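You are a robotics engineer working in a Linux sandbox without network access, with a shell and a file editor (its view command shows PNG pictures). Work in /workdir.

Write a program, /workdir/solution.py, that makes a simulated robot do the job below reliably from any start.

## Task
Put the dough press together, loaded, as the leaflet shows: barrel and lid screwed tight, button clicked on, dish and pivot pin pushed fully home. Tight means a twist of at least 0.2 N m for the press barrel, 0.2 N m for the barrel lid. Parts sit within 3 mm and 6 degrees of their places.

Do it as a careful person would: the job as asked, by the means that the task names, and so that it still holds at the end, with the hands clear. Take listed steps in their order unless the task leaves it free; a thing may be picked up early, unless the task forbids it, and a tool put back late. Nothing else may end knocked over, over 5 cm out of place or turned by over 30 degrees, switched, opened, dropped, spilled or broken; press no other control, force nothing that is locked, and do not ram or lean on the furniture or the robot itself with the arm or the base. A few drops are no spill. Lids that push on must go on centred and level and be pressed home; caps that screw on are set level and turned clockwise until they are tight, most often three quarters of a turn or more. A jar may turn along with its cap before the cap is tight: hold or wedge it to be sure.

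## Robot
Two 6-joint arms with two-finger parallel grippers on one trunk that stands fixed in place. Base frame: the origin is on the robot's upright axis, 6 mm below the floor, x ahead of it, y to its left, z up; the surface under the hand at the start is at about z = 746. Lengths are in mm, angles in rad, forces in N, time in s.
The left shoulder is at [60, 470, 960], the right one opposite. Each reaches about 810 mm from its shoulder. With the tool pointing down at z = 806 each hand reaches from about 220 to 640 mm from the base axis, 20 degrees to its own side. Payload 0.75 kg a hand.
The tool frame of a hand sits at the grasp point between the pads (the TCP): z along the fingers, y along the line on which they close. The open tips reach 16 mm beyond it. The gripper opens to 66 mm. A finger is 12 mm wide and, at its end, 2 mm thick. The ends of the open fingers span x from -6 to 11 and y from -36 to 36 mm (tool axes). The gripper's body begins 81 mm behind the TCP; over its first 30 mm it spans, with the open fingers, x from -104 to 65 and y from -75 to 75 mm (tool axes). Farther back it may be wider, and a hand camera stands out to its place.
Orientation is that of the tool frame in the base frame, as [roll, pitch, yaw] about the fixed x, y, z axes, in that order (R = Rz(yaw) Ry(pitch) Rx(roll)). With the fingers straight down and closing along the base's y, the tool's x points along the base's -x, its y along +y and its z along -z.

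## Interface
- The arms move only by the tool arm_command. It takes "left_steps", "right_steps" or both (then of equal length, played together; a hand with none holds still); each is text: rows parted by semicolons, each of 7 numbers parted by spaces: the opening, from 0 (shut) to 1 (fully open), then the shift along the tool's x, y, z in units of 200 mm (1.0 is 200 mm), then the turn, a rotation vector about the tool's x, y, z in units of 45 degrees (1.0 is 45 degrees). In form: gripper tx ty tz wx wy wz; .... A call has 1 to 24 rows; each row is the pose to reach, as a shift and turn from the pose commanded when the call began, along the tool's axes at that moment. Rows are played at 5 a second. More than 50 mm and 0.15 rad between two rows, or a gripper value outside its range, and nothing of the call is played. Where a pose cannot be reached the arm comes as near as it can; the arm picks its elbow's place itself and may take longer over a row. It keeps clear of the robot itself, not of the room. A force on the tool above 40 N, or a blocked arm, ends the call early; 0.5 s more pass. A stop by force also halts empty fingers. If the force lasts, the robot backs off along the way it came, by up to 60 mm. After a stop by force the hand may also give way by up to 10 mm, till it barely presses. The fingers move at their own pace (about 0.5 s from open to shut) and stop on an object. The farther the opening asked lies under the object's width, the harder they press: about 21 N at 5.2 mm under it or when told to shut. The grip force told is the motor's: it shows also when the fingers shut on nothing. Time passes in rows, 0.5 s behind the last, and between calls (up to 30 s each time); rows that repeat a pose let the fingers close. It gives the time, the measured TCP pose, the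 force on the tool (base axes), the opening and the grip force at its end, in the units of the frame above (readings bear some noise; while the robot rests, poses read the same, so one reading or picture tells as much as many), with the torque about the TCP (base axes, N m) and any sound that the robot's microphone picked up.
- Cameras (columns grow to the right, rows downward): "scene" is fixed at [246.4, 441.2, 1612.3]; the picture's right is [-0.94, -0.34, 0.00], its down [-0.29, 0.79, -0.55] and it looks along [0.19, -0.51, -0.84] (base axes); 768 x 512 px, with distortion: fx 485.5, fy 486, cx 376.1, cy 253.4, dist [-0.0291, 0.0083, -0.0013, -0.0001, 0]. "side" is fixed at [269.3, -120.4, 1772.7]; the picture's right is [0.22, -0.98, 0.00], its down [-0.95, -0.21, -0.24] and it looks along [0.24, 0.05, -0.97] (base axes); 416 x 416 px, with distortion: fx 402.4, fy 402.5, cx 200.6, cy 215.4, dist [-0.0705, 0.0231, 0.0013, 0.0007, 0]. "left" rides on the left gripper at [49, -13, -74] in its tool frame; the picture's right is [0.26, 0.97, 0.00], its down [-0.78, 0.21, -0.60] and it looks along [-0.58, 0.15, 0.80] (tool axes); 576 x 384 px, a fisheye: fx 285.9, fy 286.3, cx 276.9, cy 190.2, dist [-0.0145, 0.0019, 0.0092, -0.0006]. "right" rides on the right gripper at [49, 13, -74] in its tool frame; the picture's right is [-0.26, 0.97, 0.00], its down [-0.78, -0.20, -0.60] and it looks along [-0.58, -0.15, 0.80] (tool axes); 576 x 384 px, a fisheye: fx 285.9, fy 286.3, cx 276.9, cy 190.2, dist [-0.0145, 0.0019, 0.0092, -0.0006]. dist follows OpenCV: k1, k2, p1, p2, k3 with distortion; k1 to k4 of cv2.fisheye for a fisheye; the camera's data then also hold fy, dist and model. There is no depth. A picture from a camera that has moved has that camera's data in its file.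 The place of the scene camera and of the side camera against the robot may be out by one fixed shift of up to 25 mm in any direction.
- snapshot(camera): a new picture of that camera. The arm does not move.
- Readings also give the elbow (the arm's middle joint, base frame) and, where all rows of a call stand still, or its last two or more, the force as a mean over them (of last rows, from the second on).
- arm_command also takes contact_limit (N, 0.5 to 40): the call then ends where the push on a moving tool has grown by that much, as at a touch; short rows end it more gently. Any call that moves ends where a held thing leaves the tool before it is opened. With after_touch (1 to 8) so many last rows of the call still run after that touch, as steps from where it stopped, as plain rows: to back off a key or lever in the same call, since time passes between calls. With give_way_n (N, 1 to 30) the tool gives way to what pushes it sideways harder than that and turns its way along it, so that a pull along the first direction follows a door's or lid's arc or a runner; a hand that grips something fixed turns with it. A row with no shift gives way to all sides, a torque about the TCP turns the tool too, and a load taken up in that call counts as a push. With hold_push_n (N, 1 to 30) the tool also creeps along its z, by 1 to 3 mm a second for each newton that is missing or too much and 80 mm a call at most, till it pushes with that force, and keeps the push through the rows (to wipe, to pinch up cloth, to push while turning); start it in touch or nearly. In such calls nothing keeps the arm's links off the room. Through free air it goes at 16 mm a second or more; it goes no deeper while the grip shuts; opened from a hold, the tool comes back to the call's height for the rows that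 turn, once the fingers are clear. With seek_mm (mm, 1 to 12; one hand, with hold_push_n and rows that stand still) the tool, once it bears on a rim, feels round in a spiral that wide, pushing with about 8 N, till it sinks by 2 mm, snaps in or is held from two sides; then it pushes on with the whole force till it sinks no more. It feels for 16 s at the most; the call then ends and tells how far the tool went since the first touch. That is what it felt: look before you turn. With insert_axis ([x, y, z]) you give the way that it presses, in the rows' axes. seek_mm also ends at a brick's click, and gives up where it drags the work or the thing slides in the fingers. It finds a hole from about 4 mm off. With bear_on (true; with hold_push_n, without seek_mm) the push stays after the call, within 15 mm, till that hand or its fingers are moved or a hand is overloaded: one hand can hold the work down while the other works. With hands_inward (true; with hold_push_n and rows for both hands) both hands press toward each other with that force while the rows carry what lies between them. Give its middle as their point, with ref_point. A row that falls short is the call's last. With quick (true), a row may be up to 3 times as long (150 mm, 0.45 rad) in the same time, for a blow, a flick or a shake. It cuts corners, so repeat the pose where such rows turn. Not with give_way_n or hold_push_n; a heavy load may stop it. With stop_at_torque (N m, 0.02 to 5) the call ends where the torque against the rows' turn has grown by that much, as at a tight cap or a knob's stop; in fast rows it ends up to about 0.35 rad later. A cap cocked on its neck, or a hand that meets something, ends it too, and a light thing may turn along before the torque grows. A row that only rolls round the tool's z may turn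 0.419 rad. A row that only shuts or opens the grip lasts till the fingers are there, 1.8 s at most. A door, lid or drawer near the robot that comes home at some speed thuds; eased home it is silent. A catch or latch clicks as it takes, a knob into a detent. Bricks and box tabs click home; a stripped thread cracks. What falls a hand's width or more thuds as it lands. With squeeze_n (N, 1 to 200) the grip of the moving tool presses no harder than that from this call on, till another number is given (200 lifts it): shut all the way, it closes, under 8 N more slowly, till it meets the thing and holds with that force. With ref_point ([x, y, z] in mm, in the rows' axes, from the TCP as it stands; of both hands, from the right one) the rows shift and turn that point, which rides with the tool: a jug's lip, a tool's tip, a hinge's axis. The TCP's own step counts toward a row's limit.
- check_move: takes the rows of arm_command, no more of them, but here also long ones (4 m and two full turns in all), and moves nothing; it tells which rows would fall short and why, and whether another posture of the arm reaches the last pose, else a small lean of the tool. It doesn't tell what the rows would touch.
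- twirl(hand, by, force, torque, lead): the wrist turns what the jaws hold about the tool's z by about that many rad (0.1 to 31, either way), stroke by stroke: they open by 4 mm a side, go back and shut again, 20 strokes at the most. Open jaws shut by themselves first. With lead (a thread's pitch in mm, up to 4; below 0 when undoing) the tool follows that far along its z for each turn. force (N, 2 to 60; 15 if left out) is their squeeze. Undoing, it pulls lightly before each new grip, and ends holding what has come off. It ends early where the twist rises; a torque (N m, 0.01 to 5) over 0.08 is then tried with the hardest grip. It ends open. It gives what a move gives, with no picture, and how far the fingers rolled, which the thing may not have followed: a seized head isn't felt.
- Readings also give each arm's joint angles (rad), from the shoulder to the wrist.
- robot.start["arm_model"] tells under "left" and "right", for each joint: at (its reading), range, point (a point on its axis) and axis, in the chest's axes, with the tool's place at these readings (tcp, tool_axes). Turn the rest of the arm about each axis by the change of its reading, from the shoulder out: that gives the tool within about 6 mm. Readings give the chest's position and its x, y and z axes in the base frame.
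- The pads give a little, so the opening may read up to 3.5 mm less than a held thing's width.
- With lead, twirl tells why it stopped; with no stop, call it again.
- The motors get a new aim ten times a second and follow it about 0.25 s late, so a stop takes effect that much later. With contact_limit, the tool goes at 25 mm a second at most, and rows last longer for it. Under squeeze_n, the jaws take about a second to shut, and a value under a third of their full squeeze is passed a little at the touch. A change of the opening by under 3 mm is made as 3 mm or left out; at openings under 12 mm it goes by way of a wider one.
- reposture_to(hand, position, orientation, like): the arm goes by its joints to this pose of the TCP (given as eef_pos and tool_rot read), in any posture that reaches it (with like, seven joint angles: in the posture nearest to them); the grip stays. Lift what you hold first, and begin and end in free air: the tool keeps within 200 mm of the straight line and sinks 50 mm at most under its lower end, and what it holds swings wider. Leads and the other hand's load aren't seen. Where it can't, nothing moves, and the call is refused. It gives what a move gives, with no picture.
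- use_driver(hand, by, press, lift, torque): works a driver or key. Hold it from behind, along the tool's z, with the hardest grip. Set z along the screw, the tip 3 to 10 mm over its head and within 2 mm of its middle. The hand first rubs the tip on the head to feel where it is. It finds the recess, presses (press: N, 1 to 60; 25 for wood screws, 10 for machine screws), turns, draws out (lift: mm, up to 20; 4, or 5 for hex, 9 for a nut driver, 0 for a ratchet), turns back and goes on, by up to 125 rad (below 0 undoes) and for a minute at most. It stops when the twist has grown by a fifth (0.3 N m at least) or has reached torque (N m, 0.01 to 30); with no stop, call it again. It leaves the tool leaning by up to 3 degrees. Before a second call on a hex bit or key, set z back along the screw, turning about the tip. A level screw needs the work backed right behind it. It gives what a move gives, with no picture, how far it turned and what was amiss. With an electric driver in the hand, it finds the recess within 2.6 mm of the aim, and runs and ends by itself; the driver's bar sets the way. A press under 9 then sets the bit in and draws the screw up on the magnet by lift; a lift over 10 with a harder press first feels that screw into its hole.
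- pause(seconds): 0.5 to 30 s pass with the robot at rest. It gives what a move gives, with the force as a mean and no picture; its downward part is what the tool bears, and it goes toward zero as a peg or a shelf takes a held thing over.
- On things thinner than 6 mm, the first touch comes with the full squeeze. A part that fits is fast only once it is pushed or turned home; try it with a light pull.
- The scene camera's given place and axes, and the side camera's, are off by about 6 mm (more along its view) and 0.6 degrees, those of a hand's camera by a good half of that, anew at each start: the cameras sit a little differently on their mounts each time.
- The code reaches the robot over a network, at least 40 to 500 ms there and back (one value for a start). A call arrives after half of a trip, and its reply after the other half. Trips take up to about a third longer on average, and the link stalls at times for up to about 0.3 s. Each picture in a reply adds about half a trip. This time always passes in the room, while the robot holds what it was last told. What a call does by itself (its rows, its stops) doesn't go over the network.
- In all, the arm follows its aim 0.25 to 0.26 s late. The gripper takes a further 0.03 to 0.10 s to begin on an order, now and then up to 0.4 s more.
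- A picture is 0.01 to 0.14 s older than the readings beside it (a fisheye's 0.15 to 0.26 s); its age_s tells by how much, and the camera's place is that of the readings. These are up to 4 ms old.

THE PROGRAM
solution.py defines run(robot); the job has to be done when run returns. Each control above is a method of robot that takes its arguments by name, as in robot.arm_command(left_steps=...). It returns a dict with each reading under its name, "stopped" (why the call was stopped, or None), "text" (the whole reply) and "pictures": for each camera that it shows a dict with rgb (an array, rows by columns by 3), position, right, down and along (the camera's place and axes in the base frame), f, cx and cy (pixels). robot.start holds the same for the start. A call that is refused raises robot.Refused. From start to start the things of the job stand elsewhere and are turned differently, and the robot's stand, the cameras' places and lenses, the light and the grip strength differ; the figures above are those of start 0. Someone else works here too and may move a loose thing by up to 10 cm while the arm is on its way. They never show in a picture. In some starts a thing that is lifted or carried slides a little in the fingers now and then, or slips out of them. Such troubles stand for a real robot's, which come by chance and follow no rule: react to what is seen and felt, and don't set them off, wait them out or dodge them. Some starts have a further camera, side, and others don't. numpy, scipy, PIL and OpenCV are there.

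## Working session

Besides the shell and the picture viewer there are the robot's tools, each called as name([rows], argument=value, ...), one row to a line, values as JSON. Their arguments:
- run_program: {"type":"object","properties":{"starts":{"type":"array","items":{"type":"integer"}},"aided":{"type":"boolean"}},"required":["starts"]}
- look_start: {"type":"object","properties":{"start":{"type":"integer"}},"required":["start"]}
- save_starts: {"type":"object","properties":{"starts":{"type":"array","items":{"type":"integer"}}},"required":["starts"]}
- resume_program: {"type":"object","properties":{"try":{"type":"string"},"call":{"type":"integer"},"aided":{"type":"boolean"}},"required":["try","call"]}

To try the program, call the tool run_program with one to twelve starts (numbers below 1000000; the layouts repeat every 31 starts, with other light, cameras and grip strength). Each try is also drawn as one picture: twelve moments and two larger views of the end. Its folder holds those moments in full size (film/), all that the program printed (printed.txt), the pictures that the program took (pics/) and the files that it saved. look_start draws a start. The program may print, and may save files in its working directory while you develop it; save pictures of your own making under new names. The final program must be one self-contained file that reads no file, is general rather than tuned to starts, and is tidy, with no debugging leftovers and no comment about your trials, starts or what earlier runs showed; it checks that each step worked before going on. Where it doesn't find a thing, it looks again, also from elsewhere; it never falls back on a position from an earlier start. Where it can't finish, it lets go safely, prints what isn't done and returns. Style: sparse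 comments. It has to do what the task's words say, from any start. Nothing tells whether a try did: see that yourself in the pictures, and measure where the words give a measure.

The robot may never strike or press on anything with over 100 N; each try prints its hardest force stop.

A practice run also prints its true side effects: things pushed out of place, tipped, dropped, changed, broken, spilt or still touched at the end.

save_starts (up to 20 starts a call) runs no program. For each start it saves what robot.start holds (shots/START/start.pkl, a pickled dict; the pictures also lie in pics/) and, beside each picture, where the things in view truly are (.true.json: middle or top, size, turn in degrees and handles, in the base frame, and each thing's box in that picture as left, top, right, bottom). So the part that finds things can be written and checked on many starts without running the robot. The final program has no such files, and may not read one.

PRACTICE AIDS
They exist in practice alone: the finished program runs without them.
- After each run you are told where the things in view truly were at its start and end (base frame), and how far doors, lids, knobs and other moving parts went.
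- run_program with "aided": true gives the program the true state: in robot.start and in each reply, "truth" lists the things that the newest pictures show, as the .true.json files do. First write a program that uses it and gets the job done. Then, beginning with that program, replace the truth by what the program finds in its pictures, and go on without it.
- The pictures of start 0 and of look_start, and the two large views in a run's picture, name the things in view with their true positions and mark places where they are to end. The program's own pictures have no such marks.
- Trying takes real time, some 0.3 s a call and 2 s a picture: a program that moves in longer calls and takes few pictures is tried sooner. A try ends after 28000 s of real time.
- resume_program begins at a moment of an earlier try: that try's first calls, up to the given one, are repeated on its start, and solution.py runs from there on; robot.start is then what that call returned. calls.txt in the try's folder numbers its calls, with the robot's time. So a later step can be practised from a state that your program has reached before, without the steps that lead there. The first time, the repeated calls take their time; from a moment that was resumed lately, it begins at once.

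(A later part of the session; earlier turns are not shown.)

```bash
cd /workdir && cat src/a_math.py src/e_arm.py src/g_parts.py
```

```text
"""Assemble the dough press: dish, die, barrel, dough, plunger, lid, button, lever, pin.

Lengths are in mm. Poses are 4 x 4 matrices in the base frame. The stand serves as the
calibration target for the arms, and every part is measured in the hand before it is fitted.
"""
import contextlib
import copy
import functools
import heapq
import itertools

import cv2
import numpy as np
from numpy.linalg import inv, norm
from scipy.signal import fftconvolve
from scipy.spatial import ConvexHull
from scipy.spatial.transform import Rotation

rad, deg = np.radians, np.degrees
UP = np.array([0., 0., 1.])
TWIST_UNITS = np.array([1, 1, 1, .01, .01, .01])


class Trouble(Exception):
    """A step did not work out."""


class Blocked(Trouble):
    """There is no free way."""


class Stopped(Trouble):
    """The robot ended a move early."""


def first(option):
    return option[0]


def shift(x=0., y=0., z=0.):
    T = np.eye(4)
    T[:3, 3] = x, y, z
    return T


def turn(axis, angle):
    T = np.zeros(np.shape(angle) + (4, 4))
    i, j, sine = (axis + 1) % 3, (axis + 2) % 3, np.sin(angle)
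    T[..., axis, axis] = T[..., 3, 3] = 1
    T[..., i, i] = T[..., j, j] = np.cos(angle)
    T[..., j, i], T[..., i, j] = sine, -sine
    return T


def rx(angle):
    return turn(0, angle)


def ry(angle):
    return turn(1, angle)


def rz(angle):
    return turn(2, angle)


def frame(R, p):
    T = np.eye(4)
    T[:3, :3] = R[:3, :3]
    T[:3, 3] = p
    return T


def moved(poses, by):
    """The poses, shifted along the base's axes."""
    return poses + (np.asarray(by, float) @ np.eye(3, 4))[..., None] * np.eye(4)[3]


def twist(v):
    """The pose for a shift v[:3] and a rotation vector v[3:]."""
    return frame(cv2.Rodrigues(np.array(v[3:6], float))[0], v[:3])


def untwist(T):
    return np.r_[T[:3, 3], Rotation.from_matrix(T[:3, :3]).as_rotvec()]


def place(T, points):
    return np.asarray(points, float) @ T[:3, :3].T + T[:3, 3]


def unit(v):
    return v / (norm(v, axis=-1, keepdims=True) + 1e-12)


def wrap(angle, period=2 * np.pi):
    return (angle + period / 2) % period - period / 2


def heading(T, axis=0):
    return np.arctan2(T[1, axis], T[0, axis])


def between(A, B, t):
    spin = untwist(B @ inv(A))[3:]
    return frame(twist(np.r_[0, 0, 0, spin * t]) @ A, A[:3, 3] * (1 - t) + B[:3, 3] * t)


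def lean(a, b):
    return np.arccos(np.clip(unit(a) @ unit(b), -1, 1))


def swing(a, b):
    """The shortest rotation that takes direction a to direction b."""
    return twist(np.r_[0, 0, 0, unit(np.cross(a, b + np.array([1e-7, 0, 0]))) * lean(a, b)])
# ---------------------------------------------------------------- one arm

LOWEST = np.array([-3, -1.75, .36, -3, -1.78, -3])
HIGHEST = np.array([3, 1.218, 3, 3, 2.14, 3])
FLANGE = shift(199.7) @ ry(np.pi / 2)
# Rough masses along the arm: the link that carries each, its place there, its weight in N.
WEIGHTS = ((1, (30, 0, 150), 8), (2, (150, 0, 0), 9), (3, (0, 0, 0), 3), (5, (75, 0, 8), 8))
DEAD_BAND = np.array([2.1, 6.8, 5.8, 2.7, 2.9, 2.7])
SAG, SLACK = np.array([0, -2.53, 0, -13, -7, 0]), np.array([0, -1.8, -5.9, 0, 0, 0])


def aimed(point, azimuth, tilt, roll=0.):
    """A tool pose that points down, then leans by tilt to point along the azimuth."""
    return frame(rz(azimuth) @ ry(np.pi - tilt) @ rz(roll), point)


class Arm:
    """Joint vectors are in the motors' terms; poses are true ones, as far as calibrated."""

    def __init__(self, robot, side):
        self.robot, self.side, self.sign = robot, side, 1 if side == 'right' else -1
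        self.shoulder = np.array([60, -470. * self.sign, 960])
        self.errors = np.zeros(16)
        self.opening, self.held, self.hold, self.grasp, self.haven = OPEN, None, None, None, None
        self.take(robot.start)
        self.order = self.aim = self.q
        self.sense, self.bias, self.free, self.adrift = np.zeros(6), np.zeros((2, 6)), True, True
        picture = Picture(robot.start['pictures'][side])
        self.mount = inv(self.links(self.q)[-1]) @ picture.pose

    def links(self, q):
        chain = [frame(rz(q[0]), self.shoulder)]
        for step in (ry(q[1]), frame(ry(q[2] - np.pi / 2), (59.55, 0, 300)), frame(rx(q[3]), (300, 0, 0)),
                     ry(q[4]), rx(q[5]), FLANGE):
            chain.append(chain[-1] @ step)
        return chain

    def loads(self, q):
        """Gravity's torque on each joint in N m."""
        chain = np.array(self.links(q))
        axes = chain[range(6), :3, (2, 1, 1, 0, 1, 0)]
        torque = np.zeros(6)
        for link, spot, weight in WEIGHTS:
            arm = place(chain[link], spot) - chain[:link + 1, :3, 3]
            torque[:link + 1] += weight / 1000 * (arm[:, 0] * axes[:link + 1, 1] - arm[:, 1] * axes[:link + 1, 0])
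        return torque

    def bend(self, q, errors):
        return .01 * (errors[:6] + np.r_[0, errors[6:10], 0] * self.loads(q))

    def tool(self, q=None, errors=None):
        q, errors = self.q if q is None else q, self.errors if errors is None else errors
        return self.links(q + self.bend(q, errors))[-1] @ twist(errors[10:] * TWIST_UNITS)

    def camera(self, q=None):
        return self.tool(q) @ self.mount

    def inverse(self, poses, flip=1):
        """Joint angles for poses of the ideal arm, elbow up; not numbers beyond its reach."""
        wrist = poses[..., :3, 3] - 199.7 * poses[..., :3, 2] - self.shoulder
        x, y, z = wrist[..., 0], wrist[..., 1], wrist[..., 2]
        upper, offset = np.hypot(59.55, 300), np.arctan2(59.55, 300)
        cosine = (x * x + y * y + z * z - upper ** 2 - 300 ** 2) / (600 * upper)
        elbow, waist = np.arccos(np.where(abs(cosine) < 1, cosine, np.nan)), np.arctan2(y, x)
        pitch = np.arctan2(np.hypot(x, y), z) - np.arctan2(300 * np.sin(elbow), upper + 300 * cosine) - offset
        M = flip * ry(np.pi / 2 - pitch - elbow - offset) @ rz(-waist) @ poses @ ry(-np.pi / 2)
        return np.stack([waist, pitch, elbow + offset, np.arctan2(M[..., 1, 0], -M[..., 2, 0]),
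                         flip * np.arccos(np.clip(flip * M[..., 0, 0], -1, 1)), np.arctan2(M[..., 0, 1], M[..., 0, 2])], -1)

    def solve(self, pose):
        """Joint angles that bring the true tool to the pose; None where that cannot be."""
        q = self.inverse(pose @ inv(twist(self.errors[10:] * TWIST_UNITS)))
        q = q - self.bend(q - .01 * self.errors[:6], self.errors)
        return q if ((q > LOWEST) & (q < HIGHEST)).all() and q[4] > .2 else None

    def bearing(self, point):
        return np.arctan2(point[1] - self.shoulder[1], point[0] - self.shoulder[0])

    def take(self, reply):
        def reading(name):
            return np.array(reply[f'{self.side}_{name}'], float)

        q = np.delete(reading('joint angles'), 2) * [self.sign, 1, 1, self.sign, 1, self.sign]
        finer = self.inverse(frame(Rotation.from_euler('xyz', reading('tool_rot')).as_matrix(), reading('eef_pos')), np.sign(q[4]))
        self.q = finer if abs(finer - q).max() < .003 else q
        self.width, self.force, self.moment = float(reading('gripper_width')), reading('contact_force'), reading('moment')
        self.heard = reply.get('heard') or ''
        self.reply = reply  #D

    def restart(self, q):
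        """Goes to the joint angles by an absolute order, on which the relative rows then build."""
        pose = self.links(q)[-1]
        like = np.insert(q * [self.sign, 1, 1, self.sign, 1, self.sign], 2, 0)
        self.take(self.robot.reposture_to(hand=self.side, position=pose[:3, 3].tolist(), like=like.tolist(),
                                          orientation=Rotation.from_matrix(pose[:3, :3]).as_euler('xyz').tolist()))
        self.order, self.aim, self.sense, self.free, self.adrift = q, self.q, np.zeros(6), True, False

    def send(self, orders, **options):
        """Plays joint orders as rows, adding rows in between where they lie too far apart."""
        rows, last = [], self.order
        for order in orders:
            for count in itertools.count(1):
                poses = [self.links(q)[-1] for q in np.linspace(last, order, count + 1)]
                steps = np.array([untwist(inv(a) @ b) for a, b in zip(poses, poses[1:])])
                if norm(steps[:, :3], axis=1).max() < 47 and norm(steps[:, 3:], axis=1).max() < .145:
                    break
            rows += zip(np.linspace(last, order, count + 1)[1:], poses[1:])
            last = order
        for start in range(0, len(rows), 24):
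            part, origin = rows[start:start + 24], inv(self.links(self.order)[-1])
            table = [np.r_[self.opening / OPEN, untwist(origin @ pose) / np.repeat([200, np.pi / 4], 3)] for _, pose in part]
            text = ';'.join(' '.join(f'{value:.6f}' for value in row) for row in table)
            before = self.q  #D
            reply = self.robot.arm_command(**{self.side + '_steps': text}, **options)
            self.take(reply)
            self.order = part[-1][0]
            LOG.append(('move', self.side, before, np.array([o for o, _ in part]), self.q, {k: v for k, v in reply.items() if k != 'pictures'}))  #D
            if reply['stopped'] or 'out of reach' in reply['text']:
                note('STOP', sound(reply))  #D
                for arm in (self, self.partner):
                    arm.take(reply)
                    arm.order, arm.aim, arm.free, arm.adrift = arm.q, arm.q, True, True
                raise Stopped(f'the {self.side} arm stopped: {reply["stopped"] or "out of reach"}')

    def lag(self, q, sense):
        """How far each joint stays behind its order, for the sense in which it last moved."""
        loads = self.loads(q)
        band = DEAD_BAND + [0, 1.41 * abs(loads[1]), 0, 0, 0, 0]
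        return (band * sense + SAG * loads + SLACK) / 1000 + (self.bias[0] * (1 - sense) + self.bias[1] * (1 + sense)) / 2

    def follow(self, path, learn=0., **options):
        """Runs through joint vectors, leading each joint by its lag; in free air it learns from what is left."""
        orders, last = [], self.q if self.free else self.aim
        for q in path:
            moves = abs(q - last) > np.array([.6, 2, 1.5, 1.5, 1.5, 2]) / 1000
            self.sense = np.where(moves, np.sign(q - last), self.sense)
            last = np.where(moves, q, last)
            orders.append(np.minimum(q + self.lag(q, self.sense), HIGHEST))
        self.aim, self.free = path[-1], learn > 0
        self.send(orders + orders[-1:], **options)
        share = np.array([self.sense <= 0, self.sense >= 0]) * .7 + .3
        self.bias = np.clip(self.bias + learn * share * np.clip(self.aim - self.q, -.01, .01), -.02, .02)

    def line(self, start, end, pace):
        """Joint vectors along a straight line, pace mm apart; None where it leaves the reach."""
        length = max(norm(end[:3, 3] - start[:3, 3]), 100 * norm(untwist(inv(start) @ end)[3:]))
        path = [self.solve(between(start, end, t)) for t in np.linspace(0, 1, 2 + int(length / pace))[1:]]
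        return None if any(q is None for q in path) or abs(np.diff([self.aim] + path, axis=0)).max() > 1 else path

    def glide(self, pose, pace=8, learn=0.):
        """Goes straight to the pose, and tells by how much the tool misses it."""
        path = self.line(self.tool(self.q if self.free else self.aim), pose, pace)
        if path is None:
            raise Trouble(f'a pose is beyond the {self.side} arm')
        self.follow(path, learn)
        miss = self.tool()[:3, 3] - pose[:3, 3]
        note('glide', self.side, pose[:3, 3], 'miss', miss, deg(untwist(self.tool() @ inv(pose))[3:]), 'F', self.force, self.moment, 'w', self.width, sound(self.reply))  #D
        return miss

    def settle(self, pose, pace=4):
        """Glides to a pose in free air, and corrects what is left."""
        for _ in range(3):
            if norm(self.glide(pose, pace, .6)) < 1.8:
                break

    def grip(self, opening, squeeze=200):
        self.opening = opening
        self.send([self.order] * (3 if opening else 5 if squeeze > 30 else 12), squeeze_n=squeeze)
        note('grip', self.side, opening, self.width, self.reply[self.side + '_finger_force'], sound(self.reply))  #D

    def relax(self):
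        """Takes back whatever the arm pushes or pulls with."""
        self.aim, self.free = self.q, True
        self.send([self.q + self.lag(self.q, self.sense * .6)])
# ---------------------------------------------------------------- the things

def pinches(point, azimuths, tilts):
    """Grasps with the pads at the point, as the tool's poses in the part's frame."""
    return [aimed(point, rad(azimuth), rad(tilt)) @ inv(PAD) for azimuth in azimuths for tilt in tilts]


class Thing:
    """rests are its poses on the table, the usual one first; twins are the turns that leave it the same.

    It can be lifted by its grasps, and slid by its drags.
    """

    def __init__(self, name, shape, rests=(np.eye(4),), twins=(np.eye(4),), width=0., grasps=(), drags=(), squeeze=200):
        self.name, self.shape, self.rests, self.twins = name, shape, rests, twins
        self.width, self.grasps, self.drags, self.squeeze, self.opening = width, grasps, drags, squeeze, min(OPEN, width + 18)
        eyes = np.array([(1, 1, 1), (-1, -1, 1), (1, -1, -1), (-1, 1, -1)]) * 900.
        points = np.concatenate([edge[0] for solid in shape for eye in eyes for edge in solid.edges(eye, 12)])
        self.points = points[np.unique((points / 4).round(), axis=0, return_index=True)[1]]
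        self.middle = (points.min(0) + points.max(0)) / 2
        self.radius = norm(points - self.middle, axis=1).max()

    def gap(self, pose, points, limit=60.):
        local = (points - pose[:3, 3]) @ pose[:3, :3]
        local = local[norm(local - self.middle, axis=1) < self.radius + limit]
        return min(limit, *(solid.gap(local).min() for solid in self.shape)) if len(local) else limit

    def fills(self, width):
        return -(10 if self.squeeze < 10 else 5) < width - self.width < 4

    def spins_at(self, pose):
        return self.twins is SPINS and abs(pose[2, 2]) > .9


SPINS = rz(rad(np.arange(0, 360, 15)))
TILTS = (0, 12, 22, 32, 42, 50, -15, -30)

# The stand's origin lies on the table under the ring, with the column towards +x.
PIVOT = shift(72.3, 0, 193.5)
STAND = Thing('stand', [
    Box('red', (-60, 105), (-75, 65), (3.7, 13), 1), Box('red', (56.8, 89.8), (-12.95, 12.95), (13, 175.4), 1),
    Box('red', (58.5, 90.1), (7, 13.4), (175.4, 205.8)), Box('red', (58.5, 90.1), (-7, -13.4), (175.4, 205.8)),
    Box('red', (81, 91.3), (-7, 7), (175.4, 204.2)), Box('red', (30, 56.8), (-10.9, 10.9), (44.7, 61)),
    Tube('red', 32, (50.3, 61.2), 20), Tube('steel', 24.35, (61.2, 69.1), 19.75),
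    Box('red', (-34, -31), (-71, 42), (13, 16.5)), Box('red', (31, 34), (-71, 42), (13, 16.5)),
    Box('red', (-31, 31), (36.8, 42.3), (13, 21.5)),
    *(Placed(Holes(3.7), PIVOT @ shift(y=-13.4 * side) @ rx(side * np.pi / 2)) for side in (-1, 1))])

DISH_RIMS = [Rim('white', (27.6, 56.6), 7.9, 17, 1, 0), Rim('white', (24.9, 53.9), 5.2, 17, -1, 0),
             Rim('grey', (26.3, 55.3), 6.9, 1, 1, -1)]
DISH = Thing('dish', DISH_RIMS + [Hull(np.concatenate([edge[0] for rim in DISH_RIMS[::2] for edge in rim.edges(None, 6)]))],
             twins=SPINS[::12], width=55, grasps=pinches((0, -40, 11), (90, 270), (0, 12, 22, 32, -15, -30)))
DIE = Thing('die', [Tube('grey', 23.8, (3.8, 14.4), bevel=.6), Tube('grey', 19, (0, 3.8)),
                    Placed(Holes(1.15, np.concatenate([circle(max(1, 6 * i), 5.75 * i) for i in range(4)])), shift(z=14.4))],
            twins=SPINS, width=47.6, grasps=pinches((0, 0, 10.5), [0], TILTS))
BARREL_GRASPS = pinches((0, 0, 8), [0], (-35, -45, -55, -65, 35, 45, 55)) + pinches((0, 0, 28), [0], TILTS[:4])
BARREL = Thing('barrel', [Tube('gold', 28.45, (-38, 38), 25.1, .5)],
               [shift(z=28.7) @ ry(np.pi / 2), shift(z=38), shift(z=38) @ rx(np.pi)], SPINS, 57,
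               BARREL_GRASPS + [rx(np.pi) @ grasp for grasp in BARREL_GRASPS],
               [rz(rad(roll)) @ grasp for roll in (0, 5, 10) for z in (-29, 0, 29) for grasp in pinches((0, 0, z), [0], range(-140, -30, 10))])
DOUGH = Thing('dough', [Tube('green', 21.7, (4.5, 36.2)), Tube('green', 17.6, (36.2, 40.2)), Tube('green', 17.6, (0, 4.5))],
              twins=SPINS, width=43.4, grasps=pinches((0, 0, 33), [0], TILTS), squeeze=4)
PLUNGER = Thing('plunger', [Tube('white', 24.7, (0, 7.2), bevel=.6), Tube('grey', 6, (7.2, 57), bevel=1.5)],
                twins=SPINS, width=12, grasps=pinches((0, 0, 36), [0], TILTS))
LID = Thing('lid', [Tube('gold', 28.8, (5.2, 19), 6.6, 1), Tube('gold', 24, (0, 5.2), 6.6)],
            twins=SPINS, width=57.2, grasps=pinches((0, 0, 14), [0], TILTS))
BUTTON = Thing('button', [Tube('black', 13.85, (0, 16.3), bevel=.8)],
               twins=SPINS, width=27.7, grasps=pinches((0, 0, 10), [0], TILTS))
LEVER_HOLE = shift(88.2)
LEVER = Thing('lever', [Box('red', (-24.2, 96.2), (-6.1, 6.1), (-7.85, 7.85), .6), Ball('black', 13.95, (-81.5, 0, 0)),
                        Placed(Tube('grey', 5.5, (-69, -24.2)), ry(np.pi / 2)),
                        *(Placed(Holes(3.45), LEVER_HOLE @ shift(y=-6.1 * side) @ rx(side * np.pi / 2)) for side in (-1, 1))],
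              [shift(z=11) @ ry(rad(2.2))], width=12.2, grasps=pinches((12, 0, 1), (0, 180), TILTS + (-42,)),
              drags=[rx(rad(roll)) @ grasp for roll in (0, -13, 13, -24, 24) for x in (-15, 50, 86)
                     for grasp in pinches((x, 0, 2 + abs(roll) / 6), (0, 180), TILTS[:6])])
PIN = Thing('pin', placed([Tube('black', 9.75, (-25.5, -8.4), bevel=.8), Tube('grey', 3, (-8.4, 25.6), bevel=1)], ry(np.pi / 2)),
            [shift(z=9.75)], rx(rad([0, -12, 12, -24, 24])), 19.5, pinches((-17, 0, 0), (0, 180), TILTS))
CRADLE = Thing('cradle', [Box('wood', (-32.4, 27.8), (-25.2, 25.2), (0, 3)),
                          *(Box('wood', (7.9, 21.7), (3.4 * side, 25.2 * side), (3, 15.4)) for side in (-1, 1))])
IN_CRADLE, ON_SAUCER = shift(z=14.4), shift(z=5)
SAUCER = Thing('saucer', [Tube('white', 45, (9, 13), 36), Tube('white', 36, (0, 5))])
LEAFLET = Thing('leaflet', [Placed(Box('white', (0, 3), (-210, 210), (0, 280)), ry(rad(20)))])
LANE = Thing('dish lane', [Box('none', (-30, 30), (-160, -75), (0, 20))])
COLUMN = Thing('column', STAND.shape[1:5])
FINGERS = Thing('fingers', [Tube('none', 30, (-60, -50)), Tube('none', 14, (6, 16))])
HAND = Thing('hand', [Box('none', *ends) for ends in PALM] + finger_solids(30))
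```

```bash
cd /workdir && cat src/h_bench.py src/i_sight.py src/j_handling.py
```

```text
# ---------------------------------------------------------------- the workplace and moving about in it

TABLE = 746.
PLATFORM = Box('none', (-300, 179), (-700, 700), (0, 838))


class Bench:
    """Where things are: loose ones in the base frame, fitted ones in the stand's."""

    def __init__(self, robot):
        self.robot, self.loose, self.fitted, self.ground, self.either_end = robot, {}, {}, None, True
        self.arms = self.left, self.right = [Arm(robot, side) for side in ('left', 'right')]
        self.left.partner, self.right.partner = self.right, self.left
        self.calibration = Calibration(self.arms, shift(2000, 0, TABLE))

    @property
    def stand(self):
        return self.calibration.stand()

    @property
    def table(self):
        return self.calibration.state[34]

    @property
    def press(self):
        """The stand's shape with the large parts that are fitted to it."""
        return STAND.shape + [solid for thing in (BARREL, LID) if thing in self.fitted for solid in placed(thing.shape, self.fitted[thing])]

    def poses(self, without=()):
        stand = self.stand
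        poses = {STAND: stand, **self.loose, **{thing: stand @ pose for thing, pose in self.fitted.items()}}
        return {thing: pose for thing, pose in poses.items() if thing not in without}

    def supposing(self, stand, without=()):
        """A copy for planning, with the stand elsewhere."""
        other = copy.copy(self)
        other.calibration, other.loose = Calibration(self.arms, stand), self.poses([STAND, *self.fitted, *without])
        return other

    def clearance(self, arm, q, opening, poses, touched=(), floor=None, tips=True):
        """The least gap between the arm and the things; the fingers may come close to the touched ones."""
        if q is None:
            return -np.inf
        tool, chain = arm.tool(q), arm.links(q)
        fingers, palm = place(tool, finger_points(opening, tips)), place(tool, PALM_POINTS)
        forearm = np.linspace(chain[2][:3, 3], chain[3][:3, 3], 10)
        gaps = [palm[:, 2].min() - self.table - 12, PLATFORM.gap(palm).min() + 5, PLATFORM.gap(fingers).min() + 12]
        if floor is not None:
            if arm.held:
                fingers = np.r_[fingers, place(tool @ arm.hold, arm.held.points)]
            gaps.append(fingers[:, 2].min() - self.table - floor)
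        for thing, pose in poses.items():
            gaps.append(thing.gap(pose, palm if thing in touched else np.r_[palm, fingers], 30))
            if thing.radius > 90:
                gaps.append(thing.gap(pose, forearm, 70) - 35)
        return min(gaps)

    def route(self, arm, goal):
        """Joint vectors to pass on the way to the goal, as low as keeps clear of everything."""
        poses = {**self.poses(), HAND: arm.partner.tool()}

        def room(q):
            return self.clearance(arm, q, max(arm.width, arm.opening), poses, floor=15)

        def raised(q, up, back, side):
            return np.clip(q + [side, -up - back, 1.7 * back, 0, up - .7 * back, 0], np.r_[LOWEST[:4], .25, -3], HIGHEST)

        need = min(14, room(arm.q) - 1.5, room(goal) - 1.5)
        lifts = [(0, 0, 0), (.1, 0, 0), (.2, 0, 0), (.35, 0, 0), (.1, .3, 0), (.3, .3, 0), (.5, .2, 0)]
        lifts += [(up, back, side) for up, back in ((.03, 0), (.12, .1), (.25, .2)) for side in (-.15, .15)]
        starts, ends = ([raised(q, *lift) for lift in lifts] for q in (arm.q, goal))

        def free(a, b):
            samples = np.linspace(a, b, 2 + int(abs(b - a) @ [40, 40, 25, 14, 14, 8]))
            return all(room(q) > need for start in range(4) for q in samples[start::4])

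        leave, arrive = functools.cache(lambda i: free(arm.q, starts[i])), functools.cache(lambda i: free(ends[i], goal))
        for i, j in sorted(itertools.product(range(len(lifts)), repeat=2), key=lambda pair: np.abs([lifts[k] for k in pair]).sum()):
            if leave(i) and arrive(j) and free(starts[i], ends[j]):
                return [starts[i]] * (i > 0) + [ends[j]] * (j > 0) + [goal]
        raise Blocked(f'no free way for the {arm.side} arm')

    def travel(self, arm, pose, alone=True):
        goal = arm.solve(pose)
        if goal is None:
            raise Trouble(f'a pose is beyond the {arm.side} arm')
        if alone:
            self.park(arm.partner)
        if arm.adrift:
            arm.restart(arm.q + arm.lag(arm.q, np.zeros(6)))
        *corners, goal = self.route(arm, goal)
        before = ([arm.q] + corners)[-1]
        ease = (before - goal) * min(.5, .1 / (abs(before - goal) * [2, 2, 2, 1, 1, .5] + 1e-6).max())
        arm.free, arm.haven = True, None
        arm.follow([q for q in corners for _ in range(2)] + [goal + ease, goal + ease / 3, goal], learn=.2)
        arm.haven = pose
        note('travel', arm.side, pose[:3, 3], 'q', goal, 'vias', len(corners), 'miss', arm.tool()[:3, 3] - pose[:3, 3], 'w', arm.width, sound(arm.reply))  #D

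    def park(self, arm):
        """Swings the arm out to its own side."""
        if arm.q[0] * arm.sign > .25:
            self.travel(arm, aimed((380, -440 * arm.sign, self.table + 230), 0, rad(10)), alone=False)
# ---------------------------------------------------------------- measuring with the hand cameras

class View:
    """A new picture from an arm's camera."""

    def __init__(self, bench, arm):
        self.bench, self.arm, self.q = bench, arm, arm.q
        self.picture = Picture(bench.robot.snapshot(camera=arm.side)['pictures'][arm.side])
        self.hand = [(finger_solids(arm.width), inv(arm.mount))]
        self.fits = []  #D
        LOG.append(('snap', arm.side, CALLS[0], dict(self.picture.data), arm.q, arm.width, arm.mount, self.camera, self.fits, dict(TRUTH)))  #D

    @property
    def camera(self):
        return self.arm.camera(self.q)

    def blockers(self, without):
        arm, back = self.arm, inv(self.camera)
        held = [(arm.held.shape, inv(arm.mount) @ arm.hold)] if arm.held else []
        return self.hand + held + [(thing.shape, back @ pose) for thing, pose in self.bench.poses(without).items()]

    def find(self, shape, pose, spread, basis=np.eye(4), without=(), wide=True):
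        """Fits the shape near a pose; the fit's world is where it was found."""
        guess = Guess(shape, inv(self.camera) @ pose, spread, basis, self.blockers(without))
        fit = search(self.picture, guess) if wide else Fit(self.picture, guess)
        fit.world = self.camera @ fit.pose
        self.fits.append(record(fit))  #D
        note('  fit', [t.name for t in without][:1], 'score', fit.score, 'n', fit.count, 'moved', fit.world[:3, 3] - pose[:3, 3], deg(untwist(fit.world @ inv(pose))[3:]))  #D
        return fit

    def find_press(self, spread, wide=True):
        """Fits the stand together with what is fitted to it."""
        return self.find(self.bench.press, self.bench.stand, spread, shift(20, 0, 60), [STAND, *{BARREL, LID} & set(self.bench.fitted)], wide)

    def find_held(self):
        """Measures how the held thing sits in the fingers; it is taken to have slid only where that fits clearly better."""
        arm = self.arm
        fit, wide = (search(self.picture, Guess(arm.held.shape, inv(arm.mount) @ arm.hold, spread, inv(arm.hold) @ PAD, self.hand))
                     for spread in ((2.5, .7, 2.5, 1, 1, 1), (6, .7, 6, 3, 12, 3)))
        change = untwist(inv(PAD) @ arm.mount @ fit.pose @ inv(arm.hold) @ PAD)  #D
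        other = untwist(inv(PAD) @ arm.mount @ wide.pose @ inv(arm.hold) @ PAD)  #D
        note('  held', arm.held.name, 'score', fit.score, fit.merit, 'n', fit.count, 'moved', change[:3], deg(change[3:]), 'wide', wide.score, wide.merit, other[:3], deg(other[3:]))  #D
        if wide.merit > fit.merit + .04:
            fit = wide
        self.fits.append(record(fit))  #D
        if fit.score > .45:
            arm.hold = arm.mount @ fit.pose


def gazing(arm, point, azimuth, tilt, distance, roll=0.):
    """A tool pose from which the camera sees the point beyond the fingertips."""
    tool = aimed((0, 0, 0), arm.bearing(point) + rad(azimuth), rad(tilt), rad(roll))
    return frame(tool, point - place(tool @ arm.mount @ rx(rad(15)), UP * distance))


def view_from(bench, arm, pose, room=20):
    """Takes a picture from the tool pose, if the arm can get there."""
    if bench.clearance(arm, arm.solve(pose), OPEN, bench.poses(), floor=30) < room:
        return None
    arm.opening = OPEN
    try:
        bench.travel(arm, pose)
    except Blocked:
        return None
    return View(bench, arm)


def views_of(bench, point, gazes, arms):
    for arm, gaze in itertools.product(arms, gazes):
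        view = view_from(bench, arm, gazing(arm, point, *gaze))
        if view:
            yield view


STAND_GAZES = ((0, 45, 300, 0), (35, 40, 280, 0), (-35, 40, 280, 0), (0, 15, 330, 60), (0, 20, 330, -60),
               (20, 55, 280, -40), (-20, 55, 280, 40), (0, 30, 380, 30), (0, 40, 380, -30))


def measure_stand(bench, arms, count, spread=20):
    """Looks at the stand from several sides; this also calibrates the arm. Gives up after three misses."""
    taken = []
    for view in views_of(bench, place(bench.stand, (25, 0, 70)), STAND_GAZES, arms):
        fit = view.find_press(np.array([1, 1, 1, .25, .25, .4]) * (spread if sum(taken) < 2 else 6))
        taken.append(fit.score > .55 and bench.calibration.update(view.arm, fit))
        note('  calibration', getattr(bench.calibration, 'surprise', 0.), view.arm.errors, bench.calibration.state[32:])  #D
        if sum(taken) == count or len(taken) - sum(taken) == 3:
            break
    return sum(taken) >= min(count, 3) and taken[-1]


def find_near(view, thing, pose, spread, wide=True):
    """Fits a thing that lies within some spreads of the pose."""
    shape = thing.shape + (placed(PIN.shape, IN_CRADLE) if thing is CRADLE else [])
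    turning = 25 if thing is DIE else .1 if thing.spins_at(pose) else spread * min(2, 100 / thing.radius)
    fit = view.find(shape, pose, (spread, spread, 2, .4, .4, turning), frame(pose.T, 0), [thing] + [PIN] * (thing is CRADLE), wide)
    fit.world = frame(rz(heading(fit.world @ inv(pose))) @ pose, fit.world[:3, 3])
    return fit
# ---------------------------------------------------------------- picking up and setting down

HOVER = 45
HOLDERS = {DOUGH: SAUCER, PIN: CRADLE}


def above(tools, height=HOVER):
    """Tool poses raised along their pads."""
    return moved(tools, unit(UP - tools[..., :3, 1] * tools[..., 2:3, 1]) * height)


def strain(arm, tools):
    """How awkward each tool pose is for the arm; infinite without a margin to its limits."""
    q = arm.inverse(tools) - .01 * arm.errors[:6]
    within = ((q > [-2.9, -1.7, .52, -2.9, .28, -2.85]) & (q < [2.9, 1.205, 2.9, 2.9, 2.08, 2.85])).all(-1)
    within &= (tools[..., 2, 2] < -.4) & (abs(tools[..., 2, 1]) < .66)
    over = np.maximum(abs(q[..., 1:]) * [1, -1, 1, -1, 1] + [-1.1, .95, -.8, .6, -2.3], 0) ** 2 @ [150, 6, 1, 5, 2]
    leaning = np.arccos(np.minimum(-tools[..., 2, 2], 1)) ** 2 + 8 * tools[..., 2, 1] ** 2
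    return np.where(within, leaning + over + .05 * abs(q[..., 5]), np.inf)


def best_tool(bench, arm, thing, grasp, poses, way=None):
    """The cost and the tool pose that suit the grasp best, for the thing in any of the poses; way holds offsets to pass."""
    tools, obstacles, best = np.array(poses) @ grasp, bench.poses([thing]), (np.inf, None)
    passed = np.array([tools, above(tools)]) if way is None else moved(tools, way[:, None])
    costs, touched = strain(arm, passed).max(0), [thing, HOLDERS.get(thing), *bench.fitted]
    for i in np.argsort(costs):
        if costs[i] >= best[0]:
            break
        on_table = way is None and tools[i, 2, 3] < bench.table + 60
        gap = min(bench.clearance(arm, arm.solve(tool), thing.opening, {**obstacles, thing: tool @ inv(grasp)}, touched, tips=on_table)
                  for tool in passed[:, i])
        cost = costs[i] + 2 * max(1 - gap / 16, 0) ** 2
        if gap > 3 and cost < best[0]:
            best = cost, tools[i]
    return best


def grips(bench, thing, pose, grasps=None):
    """All ways to take the thing at the pose, as cost, arm, grasp and tool pose; the cheapest first."""
    found = []
    for arm, grasp in itertools.product(bench.arms, grasps or thing.grasps):
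        cost, tool = best_tool(bench, arm, thing, grasp, pose @ thing.twins)
        if tool is not None:
            found.append((cost, arm, grasp, tool))
    return sorted(found, key=first)


def take_hold(bench, thing, arm, grasp, tool):
    """Looks closely and grips; gives the tool pose."""
    arm.opening = OPEN
    bench.travel(arm, above(tool))
    for height in (HOVER - 6, HOVER - 12):
        planned = bench.loose[thing]
        fit = find_near(View(bench, arm), thing, planned, 6)
        if fit.score < .5:
            raise Trouble(f'the {thing.name} is not where it was')
        bench.loose[thing], change = fit.world, (fit.world - planned)[:3, 3]
        tool = moved(tool, change) if thing.spins_at(planned) else fit.world @ inv(planned) @ tool
        arm.glide(above(tool, height), 4, .6)
        if norm(change) < 8:
            break
    arm.opening = thing.opening
    arm.glide(above(tool, 8), 8, .6)
    arm.glide(tool, 4, .1)
    arm.grip(0, thing.squeeze)
    if not thing.fills(arm.width):
        raise Trouble(f'the grip missed the {thing.name}')
    arm.hold, arm.grasp = inv(grasp), grasp
    if thing is DIE:
        arm.hold = arm.hold @ rz(heading(inv(tool @ arm.hold) @ fit.world))
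    return tool


def pick(bench, thing, arm, grasp, tool):
    tool = take_hold(bench, thing, arm, grasp, tool)
    arm.held = thing
    del bench.loose[thing]
    arm.glide(above(tool), 10, .5)
    View(bench, arm).find_held()


def release(arm, opening, way=None):
    """Eases off, opens and draws back."""
    arm.relax()
    arm.grip(min(OPEN, max(opening, arm.width + 8)))
    arm.held, tool = None, arm.tool()
    for share in (1, .6, .3):
        arm.haven = above(tool, share * HOVER) if way is None else moved(tool, share * way)
        if arm.solve(arm.haven) is not None:
            arm.glide(arm.haven, 10, .3)
            return


def carrying(arm, pose):
    """The tool pose that brings the held thing to the pose."""
    return pose @ rz(heading(arm.grasp @ arm.hold) if arm.held.twins is SPINS else 0) @ inv(arm.hold)


def set_down(bench, arm, pose):
    thing, tool = arm.held, carrying(arm, pose)
    bench.travel(arm, shift(z=HOVER) @ tool)
    arm.glide(shift(z=8) @ tool, 10, .6)
    for depth in (3, 6, 9):
        if arm.glide(shift(z=-depth) @ tool, 3)[2] > 1.5:
            break
    bench.loose[thing] = tool @ arm.hold
    release(arm, thing.opening)


def room_around(things, points):
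    return np.min([footprint_gap(thing, pose, points).min(-1) for thing, pose in things], axis=0)


def free_spots(bench, thing, zones, towards):
    """Poses on the table in which the thing keeps clear of the others and of the zones; near and roomy ones first."""
    grid, spots = np.array(list(itertools.product(range(250, 620, 15), range(-330, 430, 15), [bench.table]))), []
    for rest in thing.rests:
        for pose in (SPINS[:1] if thing.spins_at(rest) else SPINS[::2]) @ rest:
            corners = place(pose, thing.points)
            points = grid[:, None] + corners[np.unique((corners[:, :2] / 12).round(), axis=0, return_index=True)[1]]
            room = room_around([*bench.poses([thing]).items(), *zones], points)
            costs = norm(grid[:, :2] - towards, axis=1) + 5 * np.maximum(38 - room, 0)
            costs[(room < 14) | (bench.ground.gap(points).max(1) > 8)] = np.inf
            while costs.min() < np.inf:
                spots.append((costs.min(), moved(pose, grid[costs.argmin()])))
                costs[norm(grid - grid[costs.argmin()], axis=1) < 28] = np.inf
    return [pose for _, pose in sorted(spots, key=first)]


def find_spot(bench, thing, takes, zones, towards, onward=lambda arm, grasp: 0):
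    """Chooses a grip and a free spot from which the thing can be taken up again; onward prices that next grip."""
    def cheapest(options, spot):
        best = np.inf, None, None
        for option in options:
            if option[0] < best[0]:
                cost, tool = best_tool(bench, option[1], thing, option[2], spot @ thing.twins)
                best = min(best, (cost + option[0], option, tool), key=first)
        return best

    plans, retakes = [], sorted(((onward(*grip), *grip) for grip in itertools.product(bench.arms, thing.grasps)), key=first)
    for rank, spot in enumerate(free_spots(bench, thing, zones, towards)[:400]):
        later, _, _ = cheapest(retakes, spot)
        cost, take, goal = cheapest(takes * int(later < np.inf), spot)
        if cost < np.inf:
            plans.append((cost + later + .15 * len(plans), take, goal @ inv(take[2])))
            if min(map(first, plans)) < 1.5 + .5 * len(plans):
                break
    if not plans:
        raise Blocked(f'no place to move the {thing.name} to')
    note('ASIDE', thing.name, min(plans, key=first)[1][1].side, '->', min(plans, key=first)[2][:3, 3], 'cost', min(plans, key=first)[0], 'tried', rank)  #D
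    return min(plans, key=first)[1:]


def set_aside(bench, thing, *wishes):
    takes = grips(bench, thing, bench.loose[thing])
    if not takes:
        raise Blocked(f'the {thing.name} is out of reach')
    (_, arm, grasp, tool), spot = find_spot(bench, thing, takes, *wishes)
    pick(bench, thing, arm, grasp, tool)
    set_down(bench, arm, spot)


def draw_nearer(bench, thing):
    """Slides a thing out from where it cannot be lifted."""
    pose, others = bench.loose[thing], bench.poses([thing]).items()
    points, plans = place(pose, thing.points), []
    takes, need = grips(bench, thing, pose, thing.drags)[:6], min(12, room_around(others, points) - 1)
    for step in np.concatenate([circle(12, length) for length in (35, 70, 110)]) if takes else ():
        if room_around(others, points + np.linspace(0, step, 8)[1:, None]).min() > need:
            later = min([grip[0] for grip in grips(bench, thing, moved(pose, step))] + [20 + step[0] / 10])
            for _, arm, grasp, tool in takes:
                cost = sum(best_tool(bench, arm, thing, grasp, [moved(tool @ inv(grasp), step * share)])[0] for share in (0, .5, 1))
                plans.append((cost / 3 + later + (2 * abs(step @ tool[:3, 1]) + norm(step)) / 150, arm, grasp, tool, step))
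    cost, arm, grasp, tool, step = min(plans, key=first, default=[np.inf] * 5)
    if cost == np.inf:
        raise Blocked(f'the {thing.name} is out of reach')
    note('DRAW', thing.name, arm.side, step, 'cost', cost)  #D
    tool = take_hold(bench, thing, arm, grasp, tool)
    miss = arm.glide(moved(tool, step + UP), 6)
    bench.loose[thing] = moved(bench.loose[thing], step + miss * [1, 1, 0])
    release(arm, thing.opening)
```

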